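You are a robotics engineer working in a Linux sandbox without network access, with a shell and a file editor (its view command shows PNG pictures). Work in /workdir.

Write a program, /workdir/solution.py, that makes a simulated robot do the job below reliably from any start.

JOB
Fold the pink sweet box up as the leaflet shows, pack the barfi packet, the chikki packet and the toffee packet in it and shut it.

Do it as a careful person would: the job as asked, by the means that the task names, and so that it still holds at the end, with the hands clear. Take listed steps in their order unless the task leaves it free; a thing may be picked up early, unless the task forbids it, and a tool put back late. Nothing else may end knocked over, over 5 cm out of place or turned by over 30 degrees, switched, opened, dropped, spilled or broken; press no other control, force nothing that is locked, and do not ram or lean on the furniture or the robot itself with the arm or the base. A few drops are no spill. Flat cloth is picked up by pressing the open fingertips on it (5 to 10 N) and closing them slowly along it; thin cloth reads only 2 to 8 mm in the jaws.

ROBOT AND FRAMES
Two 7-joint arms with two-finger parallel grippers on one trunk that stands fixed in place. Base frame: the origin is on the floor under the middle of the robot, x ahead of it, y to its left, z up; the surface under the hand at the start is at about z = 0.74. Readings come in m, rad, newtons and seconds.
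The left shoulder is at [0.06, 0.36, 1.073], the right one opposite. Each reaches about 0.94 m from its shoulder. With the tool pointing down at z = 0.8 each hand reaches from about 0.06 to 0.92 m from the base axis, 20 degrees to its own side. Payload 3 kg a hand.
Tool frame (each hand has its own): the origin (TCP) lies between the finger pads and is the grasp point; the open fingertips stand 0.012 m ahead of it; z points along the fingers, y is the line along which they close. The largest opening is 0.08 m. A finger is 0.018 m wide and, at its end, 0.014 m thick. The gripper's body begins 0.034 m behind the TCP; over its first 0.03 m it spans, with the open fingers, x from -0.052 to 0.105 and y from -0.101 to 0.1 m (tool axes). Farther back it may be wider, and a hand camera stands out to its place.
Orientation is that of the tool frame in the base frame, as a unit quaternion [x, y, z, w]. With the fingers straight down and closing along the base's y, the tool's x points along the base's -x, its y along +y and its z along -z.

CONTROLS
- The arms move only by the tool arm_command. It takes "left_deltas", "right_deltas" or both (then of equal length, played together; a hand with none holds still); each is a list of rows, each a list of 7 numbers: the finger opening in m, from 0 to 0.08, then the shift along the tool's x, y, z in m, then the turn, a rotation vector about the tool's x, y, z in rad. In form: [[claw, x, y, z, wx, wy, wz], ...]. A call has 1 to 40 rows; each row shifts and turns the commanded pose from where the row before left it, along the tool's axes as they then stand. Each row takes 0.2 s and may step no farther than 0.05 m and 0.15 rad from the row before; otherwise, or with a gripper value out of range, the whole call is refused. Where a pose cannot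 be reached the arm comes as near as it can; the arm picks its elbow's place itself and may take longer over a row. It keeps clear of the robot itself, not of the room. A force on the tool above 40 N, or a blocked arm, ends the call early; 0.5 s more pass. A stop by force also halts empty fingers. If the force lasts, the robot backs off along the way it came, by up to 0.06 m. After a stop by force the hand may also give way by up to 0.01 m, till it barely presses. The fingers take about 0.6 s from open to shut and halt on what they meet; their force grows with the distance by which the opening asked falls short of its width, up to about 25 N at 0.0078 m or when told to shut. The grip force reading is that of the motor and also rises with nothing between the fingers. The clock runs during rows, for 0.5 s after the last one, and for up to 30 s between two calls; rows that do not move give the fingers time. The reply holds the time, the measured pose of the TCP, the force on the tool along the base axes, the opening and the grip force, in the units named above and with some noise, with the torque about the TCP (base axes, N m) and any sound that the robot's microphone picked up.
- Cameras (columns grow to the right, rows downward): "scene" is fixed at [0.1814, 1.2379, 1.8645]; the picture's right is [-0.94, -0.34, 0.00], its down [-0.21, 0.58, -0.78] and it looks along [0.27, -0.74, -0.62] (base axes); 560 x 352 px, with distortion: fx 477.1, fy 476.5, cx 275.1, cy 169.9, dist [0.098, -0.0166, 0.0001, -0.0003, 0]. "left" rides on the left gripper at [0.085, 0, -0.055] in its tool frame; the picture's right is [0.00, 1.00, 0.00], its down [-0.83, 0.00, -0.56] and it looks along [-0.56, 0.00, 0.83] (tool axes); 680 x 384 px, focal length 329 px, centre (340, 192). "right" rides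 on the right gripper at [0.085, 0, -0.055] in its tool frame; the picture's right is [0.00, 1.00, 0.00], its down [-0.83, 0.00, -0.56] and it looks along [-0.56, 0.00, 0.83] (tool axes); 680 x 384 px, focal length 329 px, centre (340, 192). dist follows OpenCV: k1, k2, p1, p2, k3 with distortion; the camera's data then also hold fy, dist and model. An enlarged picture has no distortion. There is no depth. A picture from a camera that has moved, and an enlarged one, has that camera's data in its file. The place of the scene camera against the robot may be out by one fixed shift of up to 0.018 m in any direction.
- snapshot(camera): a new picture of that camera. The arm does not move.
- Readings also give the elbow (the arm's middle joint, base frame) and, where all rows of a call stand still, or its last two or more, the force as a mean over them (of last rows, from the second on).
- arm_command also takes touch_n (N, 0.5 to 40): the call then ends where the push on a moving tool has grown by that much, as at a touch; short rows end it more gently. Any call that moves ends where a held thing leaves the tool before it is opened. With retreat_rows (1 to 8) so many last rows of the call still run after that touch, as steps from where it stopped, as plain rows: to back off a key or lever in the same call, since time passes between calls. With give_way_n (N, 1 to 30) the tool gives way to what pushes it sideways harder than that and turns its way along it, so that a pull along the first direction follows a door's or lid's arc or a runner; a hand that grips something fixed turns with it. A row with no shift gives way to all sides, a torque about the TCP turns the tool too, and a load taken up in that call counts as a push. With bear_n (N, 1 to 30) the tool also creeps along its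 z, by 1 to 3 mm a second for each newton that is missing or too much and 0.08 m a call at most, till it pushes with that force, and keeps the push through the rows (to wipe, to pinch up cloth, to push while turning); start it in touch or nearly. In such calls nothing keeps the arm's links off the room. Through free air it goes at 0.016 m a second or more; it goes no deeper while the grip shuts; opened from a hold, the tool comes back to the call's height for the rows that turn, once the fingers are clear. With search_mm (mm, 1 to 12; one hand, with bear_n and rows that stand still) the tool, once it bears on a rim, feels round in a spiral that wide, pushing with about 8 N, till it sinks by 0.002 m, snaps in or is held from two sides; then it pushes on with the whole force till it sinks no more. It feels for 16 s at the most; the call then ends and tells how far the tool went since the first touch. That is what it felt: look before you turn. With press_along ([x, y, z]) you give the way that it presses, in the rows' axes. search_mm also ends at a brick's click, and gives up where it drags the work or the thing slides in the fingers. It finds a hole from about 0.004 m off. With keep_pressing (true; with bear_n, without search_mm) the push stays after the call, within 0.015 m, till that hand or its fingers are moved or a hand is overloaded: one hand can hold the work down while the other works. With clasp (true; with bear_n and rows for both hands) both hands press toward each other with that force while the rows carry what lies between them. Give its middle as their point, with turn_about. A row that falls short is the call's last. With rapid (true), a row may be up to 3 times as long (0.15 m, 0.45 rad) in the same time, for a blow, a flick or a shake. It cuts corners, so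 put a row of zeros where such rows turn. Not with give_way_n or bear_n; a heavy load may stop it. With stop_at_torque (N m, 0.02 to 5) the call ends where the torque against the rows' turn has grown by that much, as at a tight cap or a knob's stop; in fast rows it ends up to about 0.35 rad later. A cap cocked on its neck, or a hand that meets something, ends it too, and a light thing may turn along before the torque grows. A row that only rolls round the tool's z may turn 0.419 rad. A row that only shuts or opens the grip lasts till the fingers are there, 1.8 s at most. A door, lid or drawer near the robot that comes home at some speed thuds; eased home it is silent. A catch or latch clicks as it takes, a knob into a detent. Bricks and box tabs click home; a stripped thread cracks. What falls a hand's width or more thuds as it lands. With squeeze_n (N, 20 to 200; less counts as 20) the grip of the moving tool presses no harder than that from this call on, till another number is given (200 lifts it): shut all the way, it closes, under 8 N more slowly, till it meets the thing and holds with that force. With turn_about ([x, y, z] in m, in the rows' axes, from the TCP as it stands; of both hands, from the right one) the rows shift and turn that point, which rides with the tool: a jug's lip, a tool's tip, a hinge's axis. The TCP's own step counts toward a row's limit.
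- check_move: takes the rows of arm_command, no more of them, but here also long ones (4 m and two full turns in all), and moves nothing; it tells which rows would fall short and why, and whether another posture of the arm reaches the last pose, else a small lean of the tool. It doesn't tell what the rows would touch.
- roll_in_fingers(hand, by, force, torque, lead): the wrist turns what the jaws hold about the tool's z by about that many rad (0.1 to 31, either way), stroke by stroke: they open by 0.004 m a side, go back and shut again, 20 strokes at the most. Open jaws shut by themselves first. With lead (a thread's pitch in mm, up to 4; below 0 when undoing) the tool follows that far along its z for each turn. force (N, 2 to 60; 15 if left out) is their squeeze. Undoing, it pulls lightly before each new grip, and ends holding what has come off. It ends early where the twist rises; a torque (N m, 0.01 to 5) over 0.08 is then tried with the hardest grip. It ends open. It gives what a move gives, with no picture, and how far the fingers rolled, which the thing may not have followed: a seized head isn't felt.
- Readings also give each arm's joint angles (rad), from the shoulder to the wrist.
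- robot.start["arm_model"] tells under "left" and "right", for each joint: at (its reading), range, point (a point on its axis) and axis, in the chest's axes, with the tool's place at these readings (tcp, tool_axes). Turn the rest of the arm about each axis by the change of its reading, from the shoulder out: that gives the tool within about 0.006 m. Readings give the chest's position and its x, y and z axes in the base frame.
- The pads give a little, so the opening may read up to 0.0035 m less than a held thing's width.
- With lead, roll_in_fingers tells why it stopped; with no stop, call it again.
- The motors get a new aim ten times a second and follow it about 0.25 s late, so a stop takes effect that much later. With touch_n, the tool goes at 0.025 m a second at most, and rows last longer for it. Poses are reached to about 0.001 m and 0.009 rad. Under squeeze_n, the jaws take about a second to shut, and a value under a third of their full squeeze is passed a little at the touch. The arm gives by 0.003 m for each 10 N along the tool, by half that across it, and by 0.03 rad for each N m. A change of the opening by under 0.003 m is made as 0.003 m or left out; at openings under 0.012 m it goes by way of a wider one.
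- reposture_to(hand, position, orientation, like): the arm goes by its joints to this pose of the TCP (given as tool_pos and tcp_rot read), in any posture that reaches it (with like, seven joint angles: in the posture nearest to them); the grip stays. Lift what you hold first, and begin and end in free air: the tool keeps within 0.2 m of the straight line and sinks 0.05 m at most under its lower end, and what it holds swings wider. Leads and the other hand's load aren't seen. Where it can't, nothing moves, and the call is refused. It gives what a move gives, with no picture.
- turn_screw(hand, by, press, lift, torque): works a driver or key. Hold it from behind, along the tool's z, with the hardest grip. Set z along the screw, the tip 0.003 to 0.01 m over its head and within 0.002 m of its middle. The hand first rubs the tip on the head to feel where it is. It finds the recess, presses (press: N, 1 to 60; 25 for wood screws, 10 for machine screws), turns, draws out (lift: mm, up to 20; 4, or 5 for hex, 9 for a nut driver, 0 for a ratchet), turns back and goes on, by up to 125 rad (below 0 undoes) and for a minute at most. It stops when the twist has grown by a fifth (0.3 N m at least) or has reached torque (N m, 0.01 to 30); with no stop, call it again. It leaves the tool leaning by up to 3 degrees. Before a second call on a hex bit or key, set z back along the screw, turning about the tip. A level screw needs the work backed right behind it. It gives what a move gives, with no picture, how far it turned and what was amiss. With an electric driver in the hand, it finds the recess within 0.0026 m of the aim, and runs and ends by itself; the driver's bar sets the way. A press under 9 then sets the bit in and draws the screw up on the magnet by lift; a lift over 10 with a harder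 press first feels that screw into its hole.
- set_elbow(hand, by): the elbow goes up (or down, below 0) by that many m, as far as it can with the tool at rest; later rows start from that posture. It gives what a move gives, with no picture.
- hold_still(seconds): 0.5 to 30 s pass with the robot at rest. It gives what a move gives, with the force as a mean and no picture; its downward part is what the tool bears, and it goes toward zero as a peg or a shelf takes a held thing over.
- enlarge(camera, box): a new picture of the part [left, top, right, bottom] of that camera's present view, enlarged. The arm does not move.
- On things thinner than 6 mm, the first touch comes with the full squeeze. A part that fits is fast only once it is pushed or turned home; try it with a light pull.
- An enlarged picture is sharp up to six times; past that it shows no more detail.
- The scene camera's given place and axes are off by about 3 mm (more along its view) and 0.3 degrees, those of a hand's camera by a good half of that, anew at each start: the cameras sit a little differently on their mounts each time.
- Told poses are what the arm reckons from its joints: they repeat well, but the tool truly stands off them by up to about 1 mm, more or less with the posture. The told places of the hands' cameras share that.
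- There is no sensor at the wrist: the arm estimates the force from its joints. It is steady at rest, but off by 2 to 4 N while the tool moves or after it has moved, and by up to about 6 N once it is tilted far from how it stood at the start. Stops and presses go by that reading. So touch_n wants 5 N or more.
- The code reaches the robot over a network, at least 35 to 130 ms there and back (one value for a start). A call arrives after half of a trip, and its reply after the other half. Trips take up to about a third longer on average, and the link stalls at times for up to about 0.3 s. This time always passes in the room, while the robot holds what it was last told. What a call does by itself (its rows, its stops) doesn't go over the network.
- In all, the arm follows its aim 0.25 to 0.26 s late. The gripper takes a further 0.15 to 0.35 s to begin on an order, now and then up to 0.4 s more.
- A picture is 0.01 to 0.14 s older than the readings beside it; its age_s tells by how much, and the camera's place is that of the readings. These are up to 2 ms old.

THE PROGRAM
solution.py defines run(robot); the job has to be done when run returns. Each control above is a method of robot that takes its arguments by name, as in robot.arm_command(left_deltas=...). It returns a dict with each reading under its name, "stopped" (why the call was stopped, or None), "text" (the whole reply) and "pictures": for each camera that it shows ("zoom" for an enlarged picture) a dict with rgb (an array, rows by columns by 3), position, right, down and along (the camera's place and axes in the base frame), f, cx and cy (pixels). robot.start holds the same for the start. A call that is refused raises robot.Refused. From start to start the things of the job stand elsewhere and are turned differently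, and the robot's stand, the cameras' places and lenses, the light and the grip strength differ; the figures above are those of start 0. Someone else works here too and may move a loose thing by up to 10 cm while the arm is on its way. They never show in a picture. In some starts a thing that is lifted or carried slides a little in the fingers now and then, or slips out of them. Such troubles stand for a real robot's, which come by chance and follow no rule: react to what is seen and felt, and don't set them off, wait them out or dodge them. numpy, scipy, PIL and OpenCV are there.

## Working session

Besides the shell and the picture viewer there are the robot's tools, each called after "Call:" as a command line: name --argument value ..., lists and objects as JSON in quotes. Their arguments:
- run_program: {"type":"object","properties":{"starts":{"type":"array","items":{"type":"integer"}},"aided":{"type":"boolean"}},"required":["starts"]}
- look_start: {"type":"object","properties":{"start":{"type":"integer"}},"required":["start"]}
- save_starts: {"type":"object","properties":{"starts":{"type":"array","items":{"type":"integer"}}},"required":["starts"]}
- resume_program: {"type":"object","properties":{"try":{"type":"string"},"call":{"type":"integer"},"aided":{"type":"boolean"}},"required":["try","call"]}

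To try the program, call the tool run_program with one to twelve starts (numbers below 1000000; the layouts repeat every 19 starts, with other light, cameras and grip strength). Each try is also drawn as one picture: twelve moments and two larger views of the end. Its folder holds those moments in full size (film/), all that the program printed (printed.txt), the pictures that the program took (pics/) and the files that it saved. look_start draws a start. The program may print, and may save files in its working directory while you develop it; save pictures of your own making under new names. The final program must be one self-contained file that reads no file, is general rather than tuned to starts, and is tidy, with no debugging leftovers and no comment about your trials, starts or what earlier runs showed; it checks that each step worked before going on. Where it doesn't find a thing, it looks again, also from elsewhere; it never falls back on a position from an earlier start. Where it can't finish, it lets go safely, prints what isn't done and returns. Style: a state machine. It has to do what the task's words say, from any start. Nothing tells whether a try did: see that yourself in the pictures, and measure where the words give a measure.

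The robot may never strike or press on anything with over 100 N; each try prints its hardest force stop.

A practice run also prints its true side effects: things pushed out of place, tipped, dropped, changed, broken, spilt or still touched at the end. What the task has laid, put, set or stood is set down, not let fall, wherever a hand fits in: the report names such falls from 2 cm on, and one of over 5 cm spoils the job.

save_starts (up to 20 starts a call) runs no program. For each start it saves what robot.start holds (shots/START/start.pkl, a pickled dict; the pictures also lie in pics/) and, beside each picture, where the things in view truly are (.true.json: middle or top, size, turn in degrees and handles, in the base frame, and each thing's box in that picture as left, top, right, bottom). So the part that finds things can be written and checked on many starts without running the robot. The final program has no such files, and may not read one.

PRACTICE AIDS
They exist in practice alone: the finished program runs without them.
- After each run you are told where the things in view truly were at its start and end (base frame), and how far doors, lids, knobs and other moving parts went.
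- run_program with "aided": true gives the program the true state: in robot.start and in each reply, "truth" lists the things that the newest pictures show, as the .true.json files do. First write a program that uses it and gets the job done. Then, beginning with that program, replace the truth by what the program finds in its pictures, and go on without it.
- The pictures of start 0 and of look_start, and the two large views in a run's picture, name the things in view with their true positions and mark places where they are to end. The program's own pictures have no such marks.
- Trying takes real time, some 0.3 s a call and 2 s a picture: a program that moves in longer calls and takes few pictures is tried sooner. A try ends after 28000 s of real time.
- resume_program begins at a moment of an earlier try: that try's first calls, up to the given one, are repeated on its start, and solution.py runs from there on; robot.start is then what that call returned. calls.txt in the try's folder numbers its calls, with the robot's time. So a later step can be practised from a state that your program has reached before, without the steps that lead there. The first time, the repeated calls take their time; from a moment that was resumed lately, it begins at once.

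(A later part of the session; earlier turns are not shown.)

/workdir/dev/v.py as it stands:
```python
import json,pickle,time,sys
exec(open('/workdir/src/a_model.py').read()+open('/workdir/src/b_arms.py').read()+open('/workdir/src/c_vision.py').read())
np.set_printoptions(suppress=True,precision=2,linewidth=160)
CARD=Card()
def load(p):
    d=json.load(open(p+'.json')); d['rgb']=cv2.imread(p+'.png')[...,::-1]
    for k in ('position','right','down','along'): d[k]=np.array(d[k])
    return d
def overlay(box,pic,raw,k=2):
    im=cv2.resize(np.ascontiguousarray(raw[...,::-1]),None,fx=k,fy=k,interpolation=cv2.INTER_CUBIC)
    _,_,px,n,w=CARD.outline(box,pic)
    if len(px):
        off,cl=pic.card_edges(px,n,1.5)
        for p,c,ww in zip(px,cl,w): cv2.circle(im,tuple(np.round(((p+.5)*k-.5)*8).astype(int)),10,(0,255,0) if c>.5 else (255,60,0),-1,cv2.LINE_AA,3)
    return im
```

```bash
cd /workdir && cat src/e_job.py; cat src/z_dev.py; cat dev/mk.py
```

```text
# ---------------------------------------------------------------- the job

SIDE_PANELS = ("outer wall", "wall top", "inner wall")
LID_SHAPES = [{"lid": lid, "flap": flap} for lid, flap in ((90, 88), (62, 105), (25, 76), (-15, 74), (-60, 71))]
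TRIES = 7

Step = namedtuple("Step", "name is_done action")


class Job:
    """The steps of the job. Each has a check, which looks at the box, and an action."""

    def __init__(self, robot):
        self.robot, self.arms, self.card = robot, Arms(robot), Card()
        self.mounts = {side: np.zeros(6) for side in NAME}
        self.holder, self.grip = None, None
        self.leaflet, self.calibrated = None, False
        self.seated, self.handled, self.on_rim = set(), set(), None

    def steps(self):
        def fold(name, watcher, creases, span, least, action, *args):
            return Step(name, lambda: self.look(watcher, creases, span) >= least, lambda: action(*args))

        yield Step("find the blank", lambda: self.leaflet is not None, self.survey)
        yield Step("calibrate the cameras", lambda: self.calibrated, self.calibrate)
        box = self.arms.box
        roomy = np.linalg.norm(box.to_base((-180, 40, 0))[:2] - LEFT_SHOULDER) > 295
        side = LEFT if box.yaw < -5 and roomy else RIGHT
        yield fold("lift the front wall", side, ["front"], (0, 100), 6, self.lift_front, side)
        yield fold("fold the front wall", side, ["front"], (0, 100), 70, self.fold_front, side)
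        yield fold("raise the back wall", LEFT, ["back"], (0, 100), 37, self.raise_back)
        yield fold("fold the back wall", LEFT, ["back"], (20, 100), 70, self.fold_back)
        for side in (RIGHT, LEFT):
            for ear, action in (("back ear", fold_back_ear), ("front ear", fold_front_ear)):
                crease = f"{NAME[side]} {ear}"
                yield fold(f"fold the {crease}", side, [crease], (-30, 100), 60, self.fold_ear, side, crease, action)
        yield fold("straighten the back wall", LEFT, ["back"], (40, 100), 81, self.straighten_back)
        for side in (LEFT, RIGHT):
            yield Step(f"roll the {NAME[side]} wall", lambda: self.is_rolled(side), lambda: self.roll(side))
        for side in (RIGHT, LEFT):
            crease = f"{NAME[side]} wing"
            yield fold(f"fold the {crease}", side, [crease], (0, 110), 78, self.fold_wing, side)
        yield fold("fold the flap", LEFT, ["flap"], (0, 100), 55, self.fold_flap)
        for level, packet in enumerate(PACKETS):
            yield Step(f"pack the {packet.name} packet", lambda: self.is_packed(packet),
                       lambda: self.pack(packet, level))
        yield Step("tuck the flap in", lambda: self.lid_angle() > 50, self.tuck)
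        yield Step("press the lid shut", lambda: self.lid_angle() > 87, self.press_shut)

    # ---- looking

    def picture(self, side):
        hands = [(*self.arms.measured(s), hand_blocks(self.arms.width(s))) for s in NAME]
        data = self.robot.snapshot(camera=NAME[side])["pictures"][NAME[side]]
        return Picture(data, self.mounts[side], hands)

    def view(self, side, eye, azimuth, pitch):
        """Take a picture from a place in the base frame."""
        box = self.arms.box
        self.arms.travel(side, camera_pose(box.from_base(eye), azimuth - box.yaw, pitch))
        return self.picture(side)

    def park(self, side, *place):
        arms = self.arms
        p, R = arms.aimed(side)
        if side == RIGHT and (arms.box.axes @ R)[1, 0] > 0.3:
            arms.move(side, (p + 60 * (Z - V), facing(180), None))
        arms.travel(side, arms.lookout(side, *place))
        if "meet the other arm" in arms.reply["text"]:
            arms.nudge(side, 70 * side * V + 20 * Z, step=15)
            arms.travel(side, arms.lookout(side, *place))

    def look(self, side, creases=(), span=None, shapes=({},)):
        """Find the box with this hand's camera; gives the fold of the creases named."""
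        if side == self.holder:
            self.let_go()
        for place in ((), (260, 330), (150, 380)):
            self.park(side, *place)
            box, share = self.card.locate(self.arms.box, self.picture(side), creases, span, shapes)
            if share > 0.45:
                self.arms.box = box
                return box.angles[creases[0]] if creases else None
        raise Failed("the box is not to be seen")

    def expect(self, angles):
        self.arms.box = self.arms.box.folded(angles)

    # ---- holding the box

    def let_go(self):
        arms, side, grip = self.arms, self.holder, self.grip
        self.holder = self.grip = None
        if side:
            if grip != "press":
                arms.bear_down(side, 0, rounds=1)
                arms.set_jaws(side, 30)
            arms.rise(side, 180)
            arms.move(side, pose((-50, 180 * side, 210), facing(90 * side, 0, 10 * side)))
            self.park(side)

    def press(self, side, u, v, R, newtons, opening=80):
        if (self.holder, self.grip) == (side, "press"):
            self.arms.rise(side, 60)
        else:
            self.let_go()
        self.holder, self.grip = side, "press"
        self.arms.press_on(side, u, v, R, newtons, opening)

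    def pinch(self, side, v, lean, station, newtons=12, opening=45):
        """Hold the box by its front wall, and slide it to the station."""
        arms, R = self.arms, facing(90 * side, 0, lean * side)
        if (self.holder, self.grip) != (side, v) or arms.width(side) < 1.5:
            self.let_go()
            self.park(side)
            arms.settle(side)
            u = -59 - 50 * cos(arms.box.angles["front"])
            arms.travel(side, pose((-65, 170 * side, 210), R, opening), pose((-62, v * side, 180), R),
                        pose((u, v * side, 110), R))
            self.holder, self.grip = side, "press"
            before = arms.box
            self.look(-side)
            if np.linalg.norm(arms.box.origin - before.origin) > 8:
                raise Failed("the box has been moved")
            touched = arms.move(side, pose((u, v * side, 46), R), step=5, touch_n=6)
            z = arms.where(side)[2] + 2 if touched else 46
            if z > 58:
                raise Failed("the fingers did not get round the front wall")
            arms.move(side, pose((-55, v * side, z), R, 0))
            self.grip = v
            if arms.width(side) > 6:
                arms.wait(1)
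            if not 1.5 < arms.width(side) < 6:
                raise Failed("the front wall is not between the fingers")
            self.expect({"front": 89.5})
        self.slide(pose((-55, v * side, max(47, arms.where(side)[2])), R), *station)
        if newtons:
            arms.bear_down(side, newtons)
        self.look(-side)
        arms.settle(-side)

    def slide(self, grip, x, y):
        """Draw the box back, across, square and forward, which keeps it off the leaflet."""
        arms, side = self.arms, self.holder
        (x0, y0, _), yaw = arms.box.origin, arms.box.yaw
        if max(abs(x - x0), abs(y - y0), 3 * abs(yaw)) > 12:
            for place in ((min(x, x0), y0, yaw), (min(x, x0), y, yaw), (min(x, x0), y, 0), (x, y, 0)):
                arms.box = arms.box.placed(*place)
                arms.move_both({side: [grip], -side: [arms.lookout(-side)]}, step=12, swing=2.3)

    def clear_hands(self):
        """Let go of everything and take both hands out of the way."""
        arms = self.arms
        if arms.carrying and arms.width(RIGHT) > 40:
            arms.nudge(RIGHT, -arms.where(RIGHT)[2] * Z, step=5, touch_n=6)
            arms.put_down(RIGHT)
        arms.carrying = False
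        for side in sorted(NAME, key=lambda s: s == self.holder):
            if side == self.holder:
                self.let_go()
            elif arms.where(side)[2] < 220:
                arms.set_jaws(side, min(80, arms.width(side) + 12))
                arms.nudge(side, -70 * arms.aimed(side)[1][:, 2], step=15)
                arms.rise(side, 260)
            self.park(side)

    # ---- the tray

    def survey(self):
        arms = self.arms
        arms.rise(RIGHT, 280)
        for x, y in ((400, 130), (380, 260), (480, 0)):
            picture = self.view(LEFT, (x, y, arms.box.origin[2] + 440), 180, 22)
            middle = pink_middle(picture, arms.box.origin[2])
            if middle is not None:
                box, share = self.card.locate(Box(middle, 0), picture, shift=140, swing=180)
                if share > 0.7:
                    arms.box = box
                    self.leaflet = leaflet_foot(picture, self.card.faces(box, picture), 90, 420)
                    return
        raise Failed("the blank is not to be seen")

    def calibrate(self):
        """Two views of the flat blank from each hand show how the cameras sit on their mounts."""
        arms, views = self.arms, []
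        for side in (LEFT, RIGHT):
            self.park(-side, 330, 260)
            views.append((side, self.view(side, arms.box.origin + (-110, 0, 340), 180, 22)))
            self.park(side)
            views.append((side, self.picture(side)))
        self.park(LEFT)
        box, mounts = self.card.calibrate(self.card.locate(arms.box, views[0][1])[0], views)
        self.calibrated = all(self.card.evidence(box, picture)[1] > 0.75 for _, picture in views)
        if self.calibrated:
            arms.box, self.mounts = box, mounts
        else:
            self.look(LEFT)

    def lift_front(self, side):
        self.press(-side, 60, -50 * side, facing(-90 * side, 0, -15 * side), 27)
        self.look(side)
        lift_edge(self.arms, side, (-HINGE_U, 40 * side), -U, 70.4, facing(90 * side), 10, 80, 45, 0.2)
        self.expect({"front": 13})

    def fold_front(self, side):
        self.press(-side, 135, -55 * side, facing(-90 * side, 0, -15 * side), 25)
        self.look(side)
        push_front_over(self.arms, side)
        self.expect({"front": 83})

    def raise_back(self):
        arms = self.arms
        self.pinch(RIGHT, 62, 18, (min(535, self.leaflet - 322), 180), newtons=0)
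        hook_back_up(arms)
        arms.set_jaws(RIGHT, 30)
        self.grip = "press"
        arms.rise(RIGHT, 110)
        arms.press_on(RIGHT, -26, -70, facing(180, 2, -15), 20, opening=0)
        swing_back_up(arms)
        self.expect({"back": 46, "front": 83})

    def fold_back(self):
        self.let_go()
        self.press(RIGHT, 0, -200, facing(-90), 25)
        self.look(LEFT)
        push_back_over(self.arms)
        self.expect({"back": 82})

    def hold_for(self, side):
        """The other hand holds the tray where this one has room at its side."""
        self.pinch(-side, 62, 18, (585, 265 if side == RIGHT else 180))

    def fold_ear(self, side, crease, action):
        self.hold_for(side)
        action(self.arms, side)
        self.expect({crease: 85, "back": 72})

    def straighten_back(self):
        self.hold_for(LEFT)
        pull_back_upright(self.arms, LEFT)
        self.expect({"back": 85})

    def is_rolled(self, side):
        creases = [f"{NAME[side]} {part}" for part in SIDE_PANELS]
        if self.look(side, creases, (0, 90)) < 80:
            return False
        self.expect(dict.fromkeys(creases + [f"{NAME[side]} {end} ear" for end in ("front", "back")], 90))
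        return side in self.seated

    def roll(self, side):
        arms = self.arms
        self.hold_for(side)
        arms.sounds = ""
        if arms.box.angles[f"{NAME[side]} outer wall"] < 80:
            self.seated.discard(side)
            arms.move(side, pose((0, 270 * side, 170), facing(180), 65))
            raise_side(arms, side)
            crease_wall_top(arms, side)
        else:
            arms.move(side, pose((-10, 180 * side, 150), facing(180), 40), pose((-4, 88 * side, 110), facing(180)))
        seat_wall(arms, side)
        arms.move(side, pose((-10, 180 * side, 150), facing(180)), step=25)
        if "click" in arms.sounds:
            self.seated.add(side)
        self.expect({f"{NAME[side]} {part}": 90 for part in SIDE_PANELS})

    # ---- the lid

    def lid_station(self):
        return np.clip(self.leaflet - 215, 500, 560), 165

    def fold_wing(self, side):
        self.pinch(-side, *((62, 18) if side == RIGHT else (28, 8)), self.lid_station())
        fold_wing(self.arms, side)
        self.expect({f"{NAME[side]} wing": 90})

    def fold_flap(self):
        self.pinch(RIGHT, 28, 8, self.lid_station())
        fold_flap(self.arms)
        self.expect({"lid": -65, "flap": 71})

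    def lid_angle(self):
        self.look(LEFT, shapes=LID_SHAPES)
        return self.arms.box.angles["lid"]

    def tuck(self):
        """The right hand holds the tray only until the lid comes up."""
        arms = self.arms
        self.park(RIGHT)
        if arms.box.angles["lid"] < -45:
            self.pinch(RIGHT, 33, 8, self.lid_station(), opening=26)
        lid = catch_lid(arms)
        if self.holder:
            arms.bear_down(RIGHT, 0, rounds=1)
            arms.set_jaws(RIGHT, 30)
            self.holder = self.grip = None
            arms.rise(RIGHT, 95)
            arms.move(RIGHT, pose((-100, -60, 100), facing(-90, 0, -8)), pose((-100, -220, 180), facing(-90)))
        tuck_flap(arms, lid)

    def press_shut(self):
        if self.arms.box.angles["lid"] > 50:
            press_lid(self.arms)
        else:
            self.tuck()

    # ---- the packets

    def spot(self, packet, picture, middle, reach):
        place, share = packet.fit(picture, packet.guess(picture, middle, reach))
        return place if share > 0.55 else None

    def is_packed(self, packet):
        """The wrapper's colour shows within the box's opening, and none of it on the rim."""
        if packet not in self.handled:
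            return False
        self.look(LEFT)
        box = self.arms.box
        picture = self.view(RIGHT, box.to_base((-25, 0, 290)), 180 + box.yaw, 15)
        grid = plan_grid(-75, 50, -115, 115, RIM_Z + HALF_CARD, 2)
        coloured = picture.sample(picture.project(box.to_base(grid)), packet.wrapper(picture))[..., 0] > 0.3
        inside = (np.abs(grid[..., :2]) < (51, 85)).all(-1)
        outside = grid[coloured & ~inside]
        self.on_rim = outside.mean(0) if len(outside) > 8 else None
        return (coloured & inside).sum() > 45 and self.on_rim is None

    def find(self, packet):
        """Look over the table for the packet, then measure it from straight above."""
        z = self.arms.box.origin[2] + 25
        for x, y in ((470, -280), (560, -130), (400, -380), (430, -20)):
            place = self.spot(packet, self.view(RIGHT, (x, y, z + 380), 180, 20), (x + 140, y, z), 320)
            if place is not None:
                azimuth = (place[3] - 70) % 180 + 70
                picture = self.view(RIGHT, place[:3] + 240 * Z, azimuth, 12)
                place = self.spot(packet, picture, place[:3], 150)
            if place is not None:
                return place
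        raise Failed(f"the {packet.name} packet is not to be seen")

    def pack(self, packet, level):
        """The lowest packet is held by one end with the other hanging down, to reach the floor."""
        arms = self.arms
        self.let_go()
        self.park(RIGHT)
        self.handled.add(packet)
        if self.on_rim is not None:
            sweep_rim(arms, self.on_rim[0])
            return
        self.park(LEFT, 260, 230)
        place = self.find(packet)
        top = arms.box.from_base(place[:3])
        if abs(top[0]) < 170 and -215 < top[1] < 0:
            drag_packet(arms, top, (-245 - top[1]) * V)
            return
        offset, pitch = (42, 15) if level == 0 else (0, 0)
        self.pick(packet, place, offset, pitch)
        self.put(packet, offset, (41, 36, 43)[level])

    def pick(self, packet, place, offset, pitch):
        arms = self.arms
        azimuth = (place[3] - 70) % 180 + 70 - arms.box.yaw
        along = vec(cos(azimuth), sin(azimuth), 0)
        R = tilt(facing(azimuth), -along, pitch)
        top = arms.box.from_base(place[:3])
        p = top - offset * along
        arms.travel(RIGHT, pose(p + 110 * Z, R, packet.width + 22), pose(p + 45 * Z, R))
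        again, share = packet.fit(self.picture(RIGHT), place)
        if share < 0.4 or np.linalg.norm((again - place)[:2]) > 7:
            raise Failed(f"the {packet.name} packet has been moved")
        arms.move(RIGHT, pose(p + 8 * Z, R), step=15)
        free = arms.torque(RIGHT)
        arms.move(RIGHT, pose(p - 28 * Z, R), step=2, touch_n=6)
        if arms.where(RIGHT)[2] > p[2] - 6:
            arms.bear_down(RIGHT, 8, rounds=1)
            away = np.sign(np.cross(arms.torque(RIGHT) - free, Z) @ R[:, 1]) * R[:, 1]
            drag_packet(arms, top, 22 * away)
            raise Failed(f"the fingers had no room beside the {packet.name} packet")
        arms.nudge(RIGHT, 6.5 * Z)
        arms.set_jaws(RIGHT, 0, squeeze_n=20)
        arms.carrying = True
        arms.rise(RIGHT, 85)
        self.check_grip(packet)

    def check_grip(self, packet):
        if abs(self.arms.width(RIGHT) - packet.width) > 6:
            raise Failed(f"the {packet.name} packet is not in the fingers")

    def put(self, packet, offset, height):
        arms, R, p = self.arms, facing(90, -7), vec(5, -offset, height)
        arms.move(RIGHT, pose((-30, -250, 90), R), step=30)
        for _ in range(3):
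            self.look(LEFT)
            self.check_grip(packet)
            arms.travel(RIGHT, pose((-20, -220, 140), R), pose(p - 100 * R[:, 2], R))
            self.check_grip(packet)
            arms.move(RIGHT, pose(p - 55 * R[:, 2], R), step=12)
            arms.move(RIGHT, pose(p, R), step=4, touch_n=6)
            if arms.where(RIGHT)[2] < height + 18:
                arms.put_down(RIGHT)
                arms.move(RIGHT, pose(p - 130 * R[:, 2], R), step=20)
                return
            arms.move(RIGHT, pose(p - 110 * R[:, 2], R), pose((-30, -250, 140), R), step=20)
        raise Failed(f"the {packet.name} packet does not go into the box")


# ---------------------------------------------------------------- the state machine

State = Enum("State", "NEXT CHECK ACT RECOVER FINISH END")


def run(robot):
    """Each step: look, act, check by looking again. After a trouble the hands are cleared first."""
    job = Job(robot)
    steps, state = job.steps(), State.NEXT
    while state is not State.END:
        try:
            if state is State.NEXT:
                step, tries, troubles = next(steps, None), 0, 0
                state = State.CHECK if step else State.FINISH
            elif state is State.CHECK:
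                if step.is_done() and tries > 0:
                    state = State.NEXT
                else:
                    state = State.ACT if tries < TRIES else State.FINISH
            elif state is State.ACT:
                tries += 1
                step.action()
                state = State.CHECK
            elif state is State.RECOVER:
                job.clear_hands()
                state = State.CHECK
            elif state is State.FINISH:
                print(f"Not done: {step.name} and what follows." if step else "The box is packed and shut.")
                state = State.END
                job.clear_hands()
        except (Failed, robot.Refused) as trouble:
            print(f"{step.name if step else 'finish'}: {trouble}")
            troubles += 1
            if state is not State.END:
                state = State.RECOVER if troubles <= TRIES + 2 else State.FINISH


# ---------------------------------------------------------------- dev hooks
import json, pickle, time, builtins
np.set_printoptions(suppress=True, precision=1, linewidth=200)
LOG = open("log.txt", "w"); REC = []
def log(*a): builtins.print(*a, file=LOG); LOG.flush()
def print(*a): log("!!", *a); builtins.print(*a)
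SH = {"front": "F", "back": "B", "lid": "L", "flap": "T"}; TN = {"front wall": "front", "back wall": "back", "lid": "lid", "tuck flap": "flap"}
for _n in NAME.values():
    for _p, _s in (("front ear", "fe"), ("back ear", "be"), ("outer wall", "o"), ("wall top", "t"), ("inner wall", "i"), ("wing", "w")):
        SH[f"{_n} {_p}"] = _n[0] + _s; TN[f"{_n} {_p}".replace("wing", "lid wing")] = f"{_n} {_p}"
G = dict(calls=0, truth=[], t=0, pics=0)
class Proxy:
    def __init__(s, r): s.r = r; s.start = r.start; s.Refused = r.Refused
    def __getattr__(s, k):
        def f(**kw):
            G["calls"] += 1
            r = getattr(s.r, k)(**kw); G["t"] = r.get("t", G["t"])
            if "truth" in r: G["truth"] = r["truth"]
            if k == "snapshot": G["data"] = r["pictures"][kw["camera"]]
            for ln in r["text"].split("\n"):
                if k not in ("snapshot", "set_elbow") and not ln.startswith(("t:", "left_", "right_", "chest", "left joints", "right joints", "stops so far", "hardest press", "truth")) and "as was asked" not in ln and "elbow" not in ln: log(f"   >> #{G['calls']}", ln[:200])
            if k in ("set_elbow", "reposture_to"): builtins.print(f"#{G['calls']} elbow {kw['hand']}", np.array(G["job"].arms.reply[kw["hand"] + "_elbow"]) * 1000, np.array(r[kw["hand"] + "_elbow"]) * 1000, r[kw["hand"] + "_joint angles"], file=MOV)
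            if k == "arm_command":
                a = G["job"].arms; a.reply = r
                builtins.print(f"#{G['calls']} {G['t']:.1f}", *[f"{NAME[s_][0]}{a.where(s_)} F{a.force(s_)} g{a.width(s_):.1f}" + (f" M{100 * a.torque(s_)}" if a.where(s_)[1] < -240 and a.where(s_)[2] < 50 else "") for s_ in NAME if NAME[s_] + "_deltas" in kw], "touch" if r["stopped"] else "", " ".join(f"{SH[n]}={v:.1f}" for n, v in sorted(tang().items()) if abs(v) > 1.5), tpose(a.box), "|", *[f"{n_[0]}e{np.array(r[n_ + '_elbow']) * 1000} {np.round(np.degrees(r[n_ + '_joint angles']))}" for n_ in NAME.values()], file=MOV, flush=True)
            return r
        return f
MOV = open("moves.txt", "w")
def tang(): return {TN[t["name"][15:]]: t["now"] for t in G["truth"] if "now" in t and t["name"][15:] in TN}
def tpose(box):
    T = {TN.get(t["name"][15:], t["name"][15:]): t for t in G["truth"] if t["name"].startswith("pink")}
    A = tang(); ref = Box((0, 0, 0), 0).folded(A); R, t = ref.frames(); names = list(PANELS); a = []; b = []
    for n, th in T.items():
        if n == "": a.append(0); b.append(complex(*th["centre"][:2]))
        elif n in PANELS and "pivot" in th:
            par = PANELS[n][0]; q = par
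            while q != "floor" and q in A: q = PANELS[q][0]
            if q != "floor": continue
            p = vec(*PANELS[n][1], 0)
            if "ear" in n: p[0] = -90 if "front" in n else 90
            if "wing" in n: p[0] = 175.8
            w = R[names.index(par)] @ p + t[names.index(par)]; a.append(complex(*w[:2])); b.append(complex(*th["pivot"][:2]))
    if len(a) < 3: return "?"
    a = np.array(a); b = 1000 * np.array(b); r = ((b - b.mean()) * np.conj(a - a.mean())).sum(); r /= abs(r); o = b.mean() - r * a.mean()
    e = box.from_base((o.real, o.imag, 740))
    return f"true{e[:2]} {np.degrees(np.angle(r)) - box.yaw:.1f}"
def wrap(cls, name, after):
    f = getattr(cls, name)
    def g(self, *a, **k):
        t0 = time.time(); r = f(self, *a, **k); after(self, r, time.time() - t0, *a, **k); return r
    setattr(cls, name, g)
def _pic(job, r, dt, side):
    r.call = G["calls"]; r.side = side
    REC.append(dict(call=G["calls"], side=side, hands=r.hands, mount=job.mounts[side], box=(job.arms.box.origin, job.arms.box.yaw, job.arms.box.angles), truth=G["truth"], cam={k: v for k, v in G["data"].items() if k != "rgb"}))
    pickle.dump(REC, open("rec.pkl", "wb"))
wrap(Job, "picture", _pic)
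def _loc(card, r, dt, box, pic, creases=(), span=None, shapes=0, **k):
    b, share = r; A = tang()
    for x in REC:
        if x["call"] == pic.call: x.update(creases=creases, span=span, out=(b.origin, b.yaw, b.angles))
    pickle.dump(REC, open("rec.pkl", "wb"))
    log(f"  look#{pic.call}{NAME[pic.side][0]} {share:.2f} at {b.origin[:2]} {b.yaw:.1f} {tpose(b)}", " ".join(f"{SH[n]}={v:.0f}" + (f"/{A[n]:.0f}" if n in A and abs(A[n] - v) > 2.5 else "") for n, v in b.angles.items() if n in creases or (n in A and abs(A[n] - v) > 2.5) or (n in ("back", "lid") and abs(v) > 5)), f"{dt:.1f}s" if dt > 2.5 else "")
wrap(Card, "locate", _loc)
wrap(Card, "calibrate", lambda c, r, dt, box, views: log("  calib z", round(r[0].origin[2], 1), tpose(r[0]), *[np.round(m, 2).tolist() for m in r[1].values()], [round(c.evidence(r[0], p)[1], 2) for _, p in views]))
def _fit(p, r, dt, pic, place):
    t = [t for t in G["truth"] if t["name"].startswith(p.name)]
    log(f"  fit#{pic.call} {p.name} {r[1]:.2f} {r[0]}", t and (r[0][:3] - 1000 * np.array(t[0]["centre"]) - (0, 0, 8), round((r[0][3] - t[0]["yaw"] + 90) % 180 - 90, 1), t[0]["tilt"]))
wrap(Packet, "fit", _fit)
_steps = Job.steps
def steps(job):
    global RESUME
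    if RESUME: RESUME = min(RESUME, key=lambda r: sum(np.linalg.norm(job.arms.measured(k)[0] - r["aim"][k][0]) for k in NAME) + 100 * abs(r["t"] - job.robot.start["t"]))
    G["job"] = job; skip = RESUME and RESUME["step"]
    if RESUME: G["t"] = job.robot.start["t"]
    if RESUME:
        job.arms.box = Box(*RESUME["box"]); job.mounts = {k: np.array(v) for k, v in RESUME["mounts"].items()}; job.holder, job.grip = RESUME["hold"]
        job.leaflet = RESUME["leaflet"]; job.calibrated = True; job.seated = set(RESUME.get("seated", NAME)); job.arms.opening = RESUME["opening"]; G["calls"] = RESUME["calls"]
        job.arms.aim = {k: (np.array(p), np.array(R)) for k, (p, R) in RESUME["aim"].items()}
    for step in _steps(job):
        if skip and step[0] != skip: continue
        skip = None
        if step[0] in (STOP or '').split(',') or (STOP == "next" and step[0] != RESUME["step"]): return
        b = job.arms.box
        builtins.print(repr(dict(t=G["t"], step=step[0], calls=G["calls"], box=(b.origin.tolist(), b.yaw, {k: float(v) for k, v in b.angles.items()}), mounts={k: v.tolist() for k, v in job.mounts.items()}, hold=(job.holder, job.grip), leaflet=job.leaflet and float(job.leaflet), seated=list(job.seated), opening={k: float(v) for k, v in job.arms.opening.items()}, aim={k: (p.tolist(), R.tolist()) for k, (p, R) in job.arms.aim.items()})), file=open("states.txt", "a"))
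        log(f"== {step[0]} #{G['calls']} t={G['t']:.0f}"); builtins.print("==", step[0], file=MOV)
        yield step
    log(f"== end #{G['calls']} t={G['t']:.0f}")
Job.steps = steps
_run = run
def run(robot): _run(Proxy(robot))
"""mk.py [final] [stop=NAME] [resume=RUN:STEP]"""
import sys,glob
o=dict(a.split('=',1) if '=' in a else (a,1) for a in sys.argv[1:])
s=''.join(open(f).read() for f in sorted(glob.glob('/workdir/src/[a-y]_*.py')))
if 'final' not in o:
    R='None'
    if 'resume' in o:
        R=[]
        for spec in o['resume'].split(','):
            run,step=spec.split(':')
            R.append([l for l in open(f'/workdir/runs/{run}/states.txt') if step in eval(l,{'inf':1e9})['step']][0].strip().replace('inf','1e9')); print(run,'call',eval(R[-1])['calls'],eval(R[-1])['step'])
        R='['+','.join(R)+']'
    s+=f"\nRESUME = {R}\nSTOP = {o.get('stop')!r}\n"+open('/workdir/src/z_dev.py').read()
if 'extra' in o: s+=open(o['extra']).read()
open('/workdir/solution.py','w').write(s); compile(s,'solution.py','exec')
```

```bash
cd /workdir && cp -r src dev/src_049 && ls runs | tail -30 && cat dev/mv.sh dev/rl.sh dev/ed.py dev/r.py && grep -n "" runs/049_start19/log.txt | tail -60 | cut -c1-220
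```

```text
041_start2
041_start3
041_start4
041_start5
041_start6
041_start9
042_start3
043_start3
044_start3
045_start4
046_start13
046_start2
046_start3
046_start5
046_start7
046_start9
047_start2
048_start9
049_start19
049_start20
049_start23
049_start25
049_start27
049_start29
049_start30
049_start31
049_start33
049_start34
049_start35
049_start36
#!/bin/bash
# mv.sh RUN from to [drop-regex]
sed -n "/== $2/,/== $3/p" /workdir/runs/$1/moves.txt | sed -E "s/ \|.*//; s/ (${4:-XX})=[-0-9.]+//g; s/\.[0-9]([] ])/\1/g; s/ +/ /g; s/\[ /[/g" | cut -c1-150
#!/bin/bash
# rl.sh RUN l|r [from to]: the roll in detail
python3 - "$@" <<'P'
import sys,re
run,s=sys.argv[1:3]; lo,hi=(int(x) for x in (sys.argv[3:5] or (0,9999)))
log=open(f'/workdir/runs/{run}/log.txt').read()
for l in open(f'/workdir/runs/{run}/moves.txt'):
    m=re.match(r'#(\d+) (\S+) '+s+r'\[(.*?)\] F\[(.*?)\] g(\S+)',l)
    if not m or not lo<=int(m[1])<=hi: continue
    p=[float(x) for x in m[3].split()]; F=[float(x) for x in m[4].split()]
    if abs(p[1])>115 or p[2]>112 or f'{s}t=' not in l: continue
    A=dict(re.findall(r' (\w+)=([-.\d]+)',l.split('|')[0])); o,t,i=(float(A.get(s+k,'nan')) for k in 'oti')
    print(m[1],f'v{abs(p[1]):.1f} z{p[2]:.1f} F{F[0]:.0f},{F[1]:.0f},{F[2]:.0f} g{m[5]} o{o:.0f} t{t:.0f} sum{o+t+i-90:.1f}','B'+A.get('B','')[:2],*[x[:20] for x in re.findall(f'>> #{m[1]} (.*)',log)])
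P
def sub(p,*pairs):
    p='/workdir/src/'+p; s=open(p).read()
    for a,b in pairs:
        assert s.count(a)==1,(p,a,s.count(a)); s=s.replace(a,b)
    open(p,'w').write(s)
exec(open('/workdir/dev/v.py').read())
import glob
def recs(run):
    R=pickle.load(open(f'/workdir/runs/{run}/rec.pkl','rb'))
    files=[f for f in sorted(glob.glob(f'/workdir/runs/{run}/pics/*.png'),key=lambda f:int(f.split('/')[-1].split('_')[0])) if '/000_' not in f and 'scene' not in f]
    files=files[-len(R):]
    for x,f in zip(R,files): x['file']=f[:-4]
    return R
def picof(x,mount=None):
    d=dict(x['cam']); d['rgb']=cv2.imread(x['file']+'.png')[...,::-1]
    return Picture(d,x['mount'] if mount is None else mount,x['hands']),d['rgb']
def tile(ims,cols,out='/workdir/pics/m.png'):
    while len(ims)%cols: ims.append(ims[0]*0)
    cv2.imwrite(out,np.vstack([np.hstack(ims[r:r+cols]) for r in range(0,len(ims),cols)]))
66:  look#400l 0.77 at [562.7 165.4] 1.1 true[-0.9  0.3] -0.7 B=89 lw=93 rw=95/91 
67:== fold the flap #400 t=636
68:  look#402l 0.79 at [562.7 165.6] 1.2 true[-0.9  0.1] -0.8 B=89 L=3/-0 T=12 rw=96/91 
69:  look#406l 0.79 at [562.6 165.6] 1.2 true[-1.   0.1] -0.7 B=89 L=3/-0 rw=96/91 
70:  look#417l 0.82 at [560.3 165.8] 0.9 true[1.1 0.2] 0.1 B=89 L=-64 T=69 
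71:== pack the barfi packet #417 t=665
72:  fit#426 barfi 1.00 [ 667.4 -183.3  761.8  156.3] (array([ 2.4,  0.7, -4.2]), np.float64(0.3), 0)
73:  fit#428 barfi 0.97 [ 665.4 -183.9  762.8  156.2] (array([ 0.4,  0.1, -3.2]), np.float64(0.2), 0)
74:  fit#430 barfi 0.79 [ 666.4 -184.2  762.9  156.2] (array([ 1.4, -0.2, -3.1]), np.float64(0.2), 0)
75:  look#438l 0.81 at [559.2 164. ] 1.0 true[0.8 0. ] 0.2 B=89 L=-64 
76:  look#446l 0.89 at [557.3 164. ] 0.6 true[0.3 0. ] 0.2 B=89 L=-64 
77:== pack the chikki packet #448 t=710
78:  fit#452 chikki 1.00 [ 632.2 -261.7  763.   156.3] (array([ 1.2,  0.3, -3. ]), np.float64(0.3), 0)
79:  fit#454 chikki 0.74 [ 631.4 -261.9  763.3  156.1] (array([ 0.4,  0.1, -2.7]), np.float64(0.1), 0)
80:  fit#456 chikki 1.00 [ 632.5 -262.7  764.6  156.2] (array([ 1.5, -0.7, -1.4]), np.float64(0.2), 0)
81:  look#464l 0.88 at [557.8 163.8] 0.6 true[0.2 0.2] -0.0 B=89 L=-64 
82:  look#472l 0.86 at [557.7 164.1] 0.6 true[-0.  -0.2] 0.1 B=89 L=-63 
83:== pack the toffee packet #474 t=752
84:  fit#478 toffee 1.00 [ 598.2 -339.9  762.9  156.2] (array([ 2.2,  0.1, -3.1]), np.float64(0.2), 0)
85:  fit#480 toffee 1.00 [ 597.4 -340.6  763.4  156.1] (array([ 1.4, -0.6, -2.6]), np.float64(0.1), 0)
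86:  fit#482 toffee 1.00 [ 598.3 -340.8  764.4  156.2] (array([ 2.3, -0.8, -1.6]), np.float64(0.2), 0)
87:   >> #487 the right wrist leant on something, up to 51 N
88:   >> #487 stopped in row 12 (right hand): the arm was blocked (hand on something outside); the commanded pose is now the measured one
89:!! pack the toffee packet: a move was stopped: stopped in row 12 (right hand): the arm was blocked (hand on something outside); the commanded pose is now the measured one
90:   >> #490 the right wrist leant on something, up to 29 N
91:   >> #490 stopped in row 4 (right hand): the arm was blocked; the commanded pose is now the measured one
92:!! pack the toffee packet: a move was stopped: stopped in row 4 (right hand): the arm was blocked; the commanded pose is now the measured one
93:   >> #493 the right wrist leant on something, up to 36 N
94:   >> #493 stopped in row 2 (right hand): the arm was blocked; the commanded pose is now the measured one
95:!! pack the toffee packet: a move was stopped: stopped in row 2 (right hand): the arm was blocked; the commanded pose is now the measured one
96:   >> #494 the right wrist leant on something, up to 6 N
97:   >> #495 the right wrist leant on something, up to 6 N
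98:   >> #496 the right wrist leant on something, up to 21 N
99:   >> #496 stopped in row 2 (right hand): the arm was blocked (hand on something outside); the commanded pose is now the measured one
100:!! pack the toffee packet: a move was stopped: stopped in row 2 (right hand): the arm was blocked (hand on something outside); the commanded pose is now the measured one
101:   >> #497 the right wrist leant on something, up to 5 N
102:   >> #499 the right wrist leant on something, up to 12 N
103:   >> #499 stopped in row 2 (right hand): the arm was blocked; the commanded pose is now the measured one
104:!! pack the toffee packet: a move was stopped: stopped in row 2 (right hand): the arm was blocked; the commanded pose is now the measured one
105:   >> #502 the right wrist leant on something, up to 18 N
106:   >> #502 stopped in row 2 (right hand): the arm was blocked; the commanded pose is now the measured one
107:!! pack the toffee packet: a move was stopped: stopped in row 2 (right hand): the arm was blocked; the commanded pose is now the measured one
108:   >> #505 the right wrist leant on something, up to 18 N
109:   >> #505 stopped in row 2 (right hand): the arm was blocked; the commanded pose is now the measured one
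110:!! pack the toffee packet: a move was stopped: stopped in row 2 (right hand): the arm was blocked; the commanded pose is now the measured one
111:   >> #506 the right wrist leant on something, up to 4 N
112:   >> #508 the right wrist leant on something, up to 22 N
113:   >> #508 stopped in row 2 (right hand): the arm was blocked; the commanded pose is now the measured one
114:!! pack the toffee packet: a move was stopped: stopped in row 2 (right hand): the arm was blocked; the commanded pose is now the measured one
115:   >> #511 the right wrist leant on something, up to 25 N
116:   >> #511 stopped in row 2 (right hand): the arm was blocked; the commanded pose is now the measured one
117:!! pack the toffee packet: a move was stopped: stopped in row 2 (right hand): the arm was blocked; the commanded pose is now the measured one
118:   >> #512 the right wrist leant on something, up to 4 N
119:   >> #514 the right wrist leant on something, up to 27 N
120:   >> #514 stopped in row 2 (right hand): the arm was blocked; the commanded pose is now the measured one
121:!! pack the toffee packet: a move was stopped: stopped in row 2 (right hand): the arm was blocked; the commanded pose is now the measured one
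122:!! Not done: pack the toffee packet and what follows.
123:   >> #517 the right wrist leant on something, up to 14 N
124:   >> #517 stopped in row 2 (right hand): the arm was blocked; the commanded pose is now the measured one
125:!! pack the toffee packet: a move was stopped: stopped in row 2 (right hand): the arm was blocked; the commanded pose is now the measured one
```

```bash
cd /workdir && tail -40 runs/049_start20/log.txt | cut -c1-200; echo; grep -n -A25 "pack the chikki" runs/049_start27/log.txt | cut -c1-200 | head -50
```

```text
   >> #563 stopped in row 6 (right hand): the arm was blocked; the commanded pose is now the measured one
!! pack the toffee packet: a move was stopped: stopped in row 6 (right hand): the arm was blocked; the commanded pose is now the measured one
   >> #564 the right upper arm leant on something, up to 6 N
   >> #566 the right upper arm leant on something, up to 33 N
   >> #566 stopped in row 3 (right hand): the arm was blocked; the commanded pose is now the measured one
!! pack the toffee packet: a move was stopped: stopped in row 3 (right hand): the arm was blocked; the commanded pose is now the measured one
   >> #567 the right upper arm leant on something, up to 13 N
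   >> #568 right hand out of reach, approached as far as the arm can: row 2 (row 2: joint 7 at its end (1 is at the shoulder); short by 0.004 m and 0.07 rad)
   >> #568 the right upper arm leant on something, up to 46 N
   >> #568 stopped in row 2 (right hand): the arm was blocked; the commanded pose is now the measured one
!! pack the toffee packet: a move was stopped: stopped in row 2 (right hand): the arm was blocked; the commanded pose is now the measured one
   >> #570 right hand out of reach, approached as far as the arm can: row 2 (row 2: joint 7 at its end (1 is at the shoulder); short by 0.005 m and 0.087 rad)
   >> #571 right hand out of reach, approached as far as the arm can: row 1 (row 1: joint 7 at its end (1 is at the shoulder); short by 0.003 m and 0.122 rad)
  look#573l 0.86 at [552.5 167.7] 0.3 true[-0.1 -0.7] 0.1 B=89 L=-62 rw=95/92 
   >> #574 right hand out of reach, approached as far as the arm can: row 1 (row 1: joint 7 at its end (1 is at the shoulder); short by 0.019 m and 0.122 rad)
   >> #576 right hand out of reach, approached as far as the arm can: row 1 (row 1: joint 7 at its end (1 is at the shoulder); short by 0.008 m and 0.122 rad)
   >> #577 right hand out of reach, approached as far as the arm can: row 1 (row 1: joint 7 at its end (1 is at the shoulder); short by 0.003 m and 0.122 rad)
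   >> #578 the right upper arm leant on something, up to 27 N
   >> #578 stopped in row 4 (right hand): the arm was blocked; the commanded pose is now the measured one
!! pack the toffee packet: a move was stopped: stopped in row 4 (right hand): the arm was blocked; the commanded pose is now the measured one
   >> #583 right hand out of reach, approached as far as the arm can: row 2 (row 2: joint 7 at its end (1 is at the shoulder); short by 0.007 m and 0.122 rad)
   >> #584 right hand out of reach, approached as far as the arm can: row 1 (row 1: joint 7 at its end (1 is at the shoulder); short by 0.003 m and 0.122 rad)
  look#586l 0.85 at [552.5 167.6] 0.3 true[-0.1 -0.6] 0.0 B=89 L=-61 rw=94/92 
   >> #587 right hand out of reach, approached as far as the arm can: row 1 (row 1: joint 2, 7 at its end (1 is at the shoulder); short by 0.021 m and 0.122 rad)
   >> #589 right hand out of reach, approached as far as the arm can: row 1 (row 1: joint 2, 7 at its end (1 is at the shoulder); short by 0.008 m and 0.122 rad)
   >> #590 right hand out of reach, approached as far as the arm can: row 1 (row 1: joint 2, 7 at its end (1 is at the shoulder); short by 0.003 m and 0.122 rad)
   >> #591 the right upper arm leant on something, up to 21 N
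   >> #591 stopped in row 6 (right hand): the arm was blocked; the commanded pose is now the measured one
!! pack the toffee packet: a move was stopped: stopped in row 6 (right hand): the arm was blocked; the commanded pose is now the measured one
   >> #592 the right upper arm leant on something, up to 6 N
   >> #594 the right upper arm leant on something, up to 25 N
   >> #594 stopped in row 2 (right hand): the arm was blocked; the commanded pose is now the measured one
!! pack the toffee packet: a move was stopped: stopped in row 2 (right hand): the arm was blocked; the commanded pose is now the measured one
   >> #599 right hand out of reach, approached as far as the arm can: row 2 (row 2: joint 7 at its end (1 is at the shoulder); short by 0.003 m and 0.052 rad)
   >> #600 right hand out of reach, approached as far as the arm can: row 1 (row 1: joint 2, 7 at its end (1 is at the shoulder); short by 0.004 m and 0.122 rad)
  look#602l 0.89 at [552.5 167.5] 0.3 true[-0.1 -0.5] 0.0 B=89 L=-62 
   >> #603 right hand out of reach, approached as far as the arm can: row 1 (row 1: joint 2, 7 at its end (1 is at the shoulder); short by 0.021 m and 0.122 rad)
!! Not done: pack the toffee packet and what follows.
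   >> #606 right hand out of reach, approached as far as the arm can: row 1 (row 1: joint 2, 7 at its end (1 is at the shoulder); short by 0.008 m and 0.122 rad)
   >> #607 right hand out of reach, approached as far as the arm can: row 1 (row 1: joint 2, 7 at its end (1 is at the shoulder); short by 0.004 m and 0.122 rad)

83:== pack the chikki packet #461 t=770
84-  fit#465 chikki 1.00 [ 740.  -367.   760.8   97.4] (array([ 2. , -1. , -5.2]), np.float64(0.4), 0)
85-  fit#467 chikki 0.75 [ 737.2 -366.4  762.1   97.4] (array([-0.8, -0.4, -3.9]), np.float64(0.4), 0)
86-  fit#469 chikki 0.85 [ 737.  -367.3  763.6   97.5] (array([-1. , -1.3, -2.4]), np.float64(0.5), 0)
87-  look#477l 0.84 at [557.6 164.8] 0.9 true[0.6 0.2] -0.0 B=89 L=-63 rw=94/90 
88-   >> #478 heard: thud
89-   >> #478 stopped in row 5 (right hand): the held thing left the tool; the commanded pose is now the measured one
90:!! pack the chikki packet: a move was stopped: stopped in row 5 (right hand): the held thing left the tool; the commanded pose is now the measured one
91-  look#486l 0.83 at [557.7 165. ] 0.9 true[0.6 0. ] -0.0 B=89 L=-63 rw=94/90 
92-  look#495l 0.82 at [559.7 171.7] 4.6 true[0.6 0. ] 0.1 B=89 L=-60 T=74/69 rw=94/91 
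93-   >> #496 right hand out of reach, approached as far as the arm can: row 13 (row 13: the arm is stretched; short by 0.008 m and 0.105 rad)
94-  look#504l 0.80 at [561.6 177.6] 7.4 true[-0.1 -0.3] 0.1 B=89 L=-60 T=72/69 rw=94/91 
95-   >> #505 right hand out of reach, approached as far as the arm can: row 12 (row 12: the arm is stretched; short by 0.004 m and 0.052 rad)
96-  look#513l 0.78 at [562.6 178.5] 8.4 true[ 0.4 -0.5] 0.2 B=89 L=-62 rw=95/91 
97-   >> #514 right hand out of reach, approached as far as the arm can: row 12 (row 12: the arm is stretched; short by 0.006 m and 0.087 rad)
98-  look#522l 0.83 at [563.7 178.2] 8.8 true[-0.  -0.3] -0.1 B=89 L=-62/-65 rw=93/88 
99-   >> #523 right hand out of reach, approached as far as the arm can: row 12 (row 12: the arm is stretched; short by 0.006 m and 0.087 rad)
100-  look#531l 0.79 at [564.4 178.4] 9.3 true[-0.6 -0.4] -0.2 B=89 L=-62/-65 rw=94/91 
101-   >> #532 right hand out of reach, approached as far as the arm can: row 12 (row 12: the arm is stretched; short by 0.008 m and 0.087 rad)
102-  look#540l 0.80 at [565.1 178.3] 9.7 true[-0.6 -0.4] -0.2 B=89 L=-62/-66 rw=93/90 
103-   >> #541 right hand out of reach, approached as far as the arm can: row 12 (row 12: the arm is stretched; short by 0.008 m and 0.105 rad)
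104:!! Not done: pack the chikki packet and what follows.
105-   >> #545 right hand out of reach, approached as far as the arm can: row 1 (row 1: the arm is stretched; short by 0.008 m and 0.0 rad)
106-   >> #546 right hand out of reach, approached as far as the arm can: row 2 (row 2: the arm is stretched; short by 0.008 m and 0.0 rad)
```

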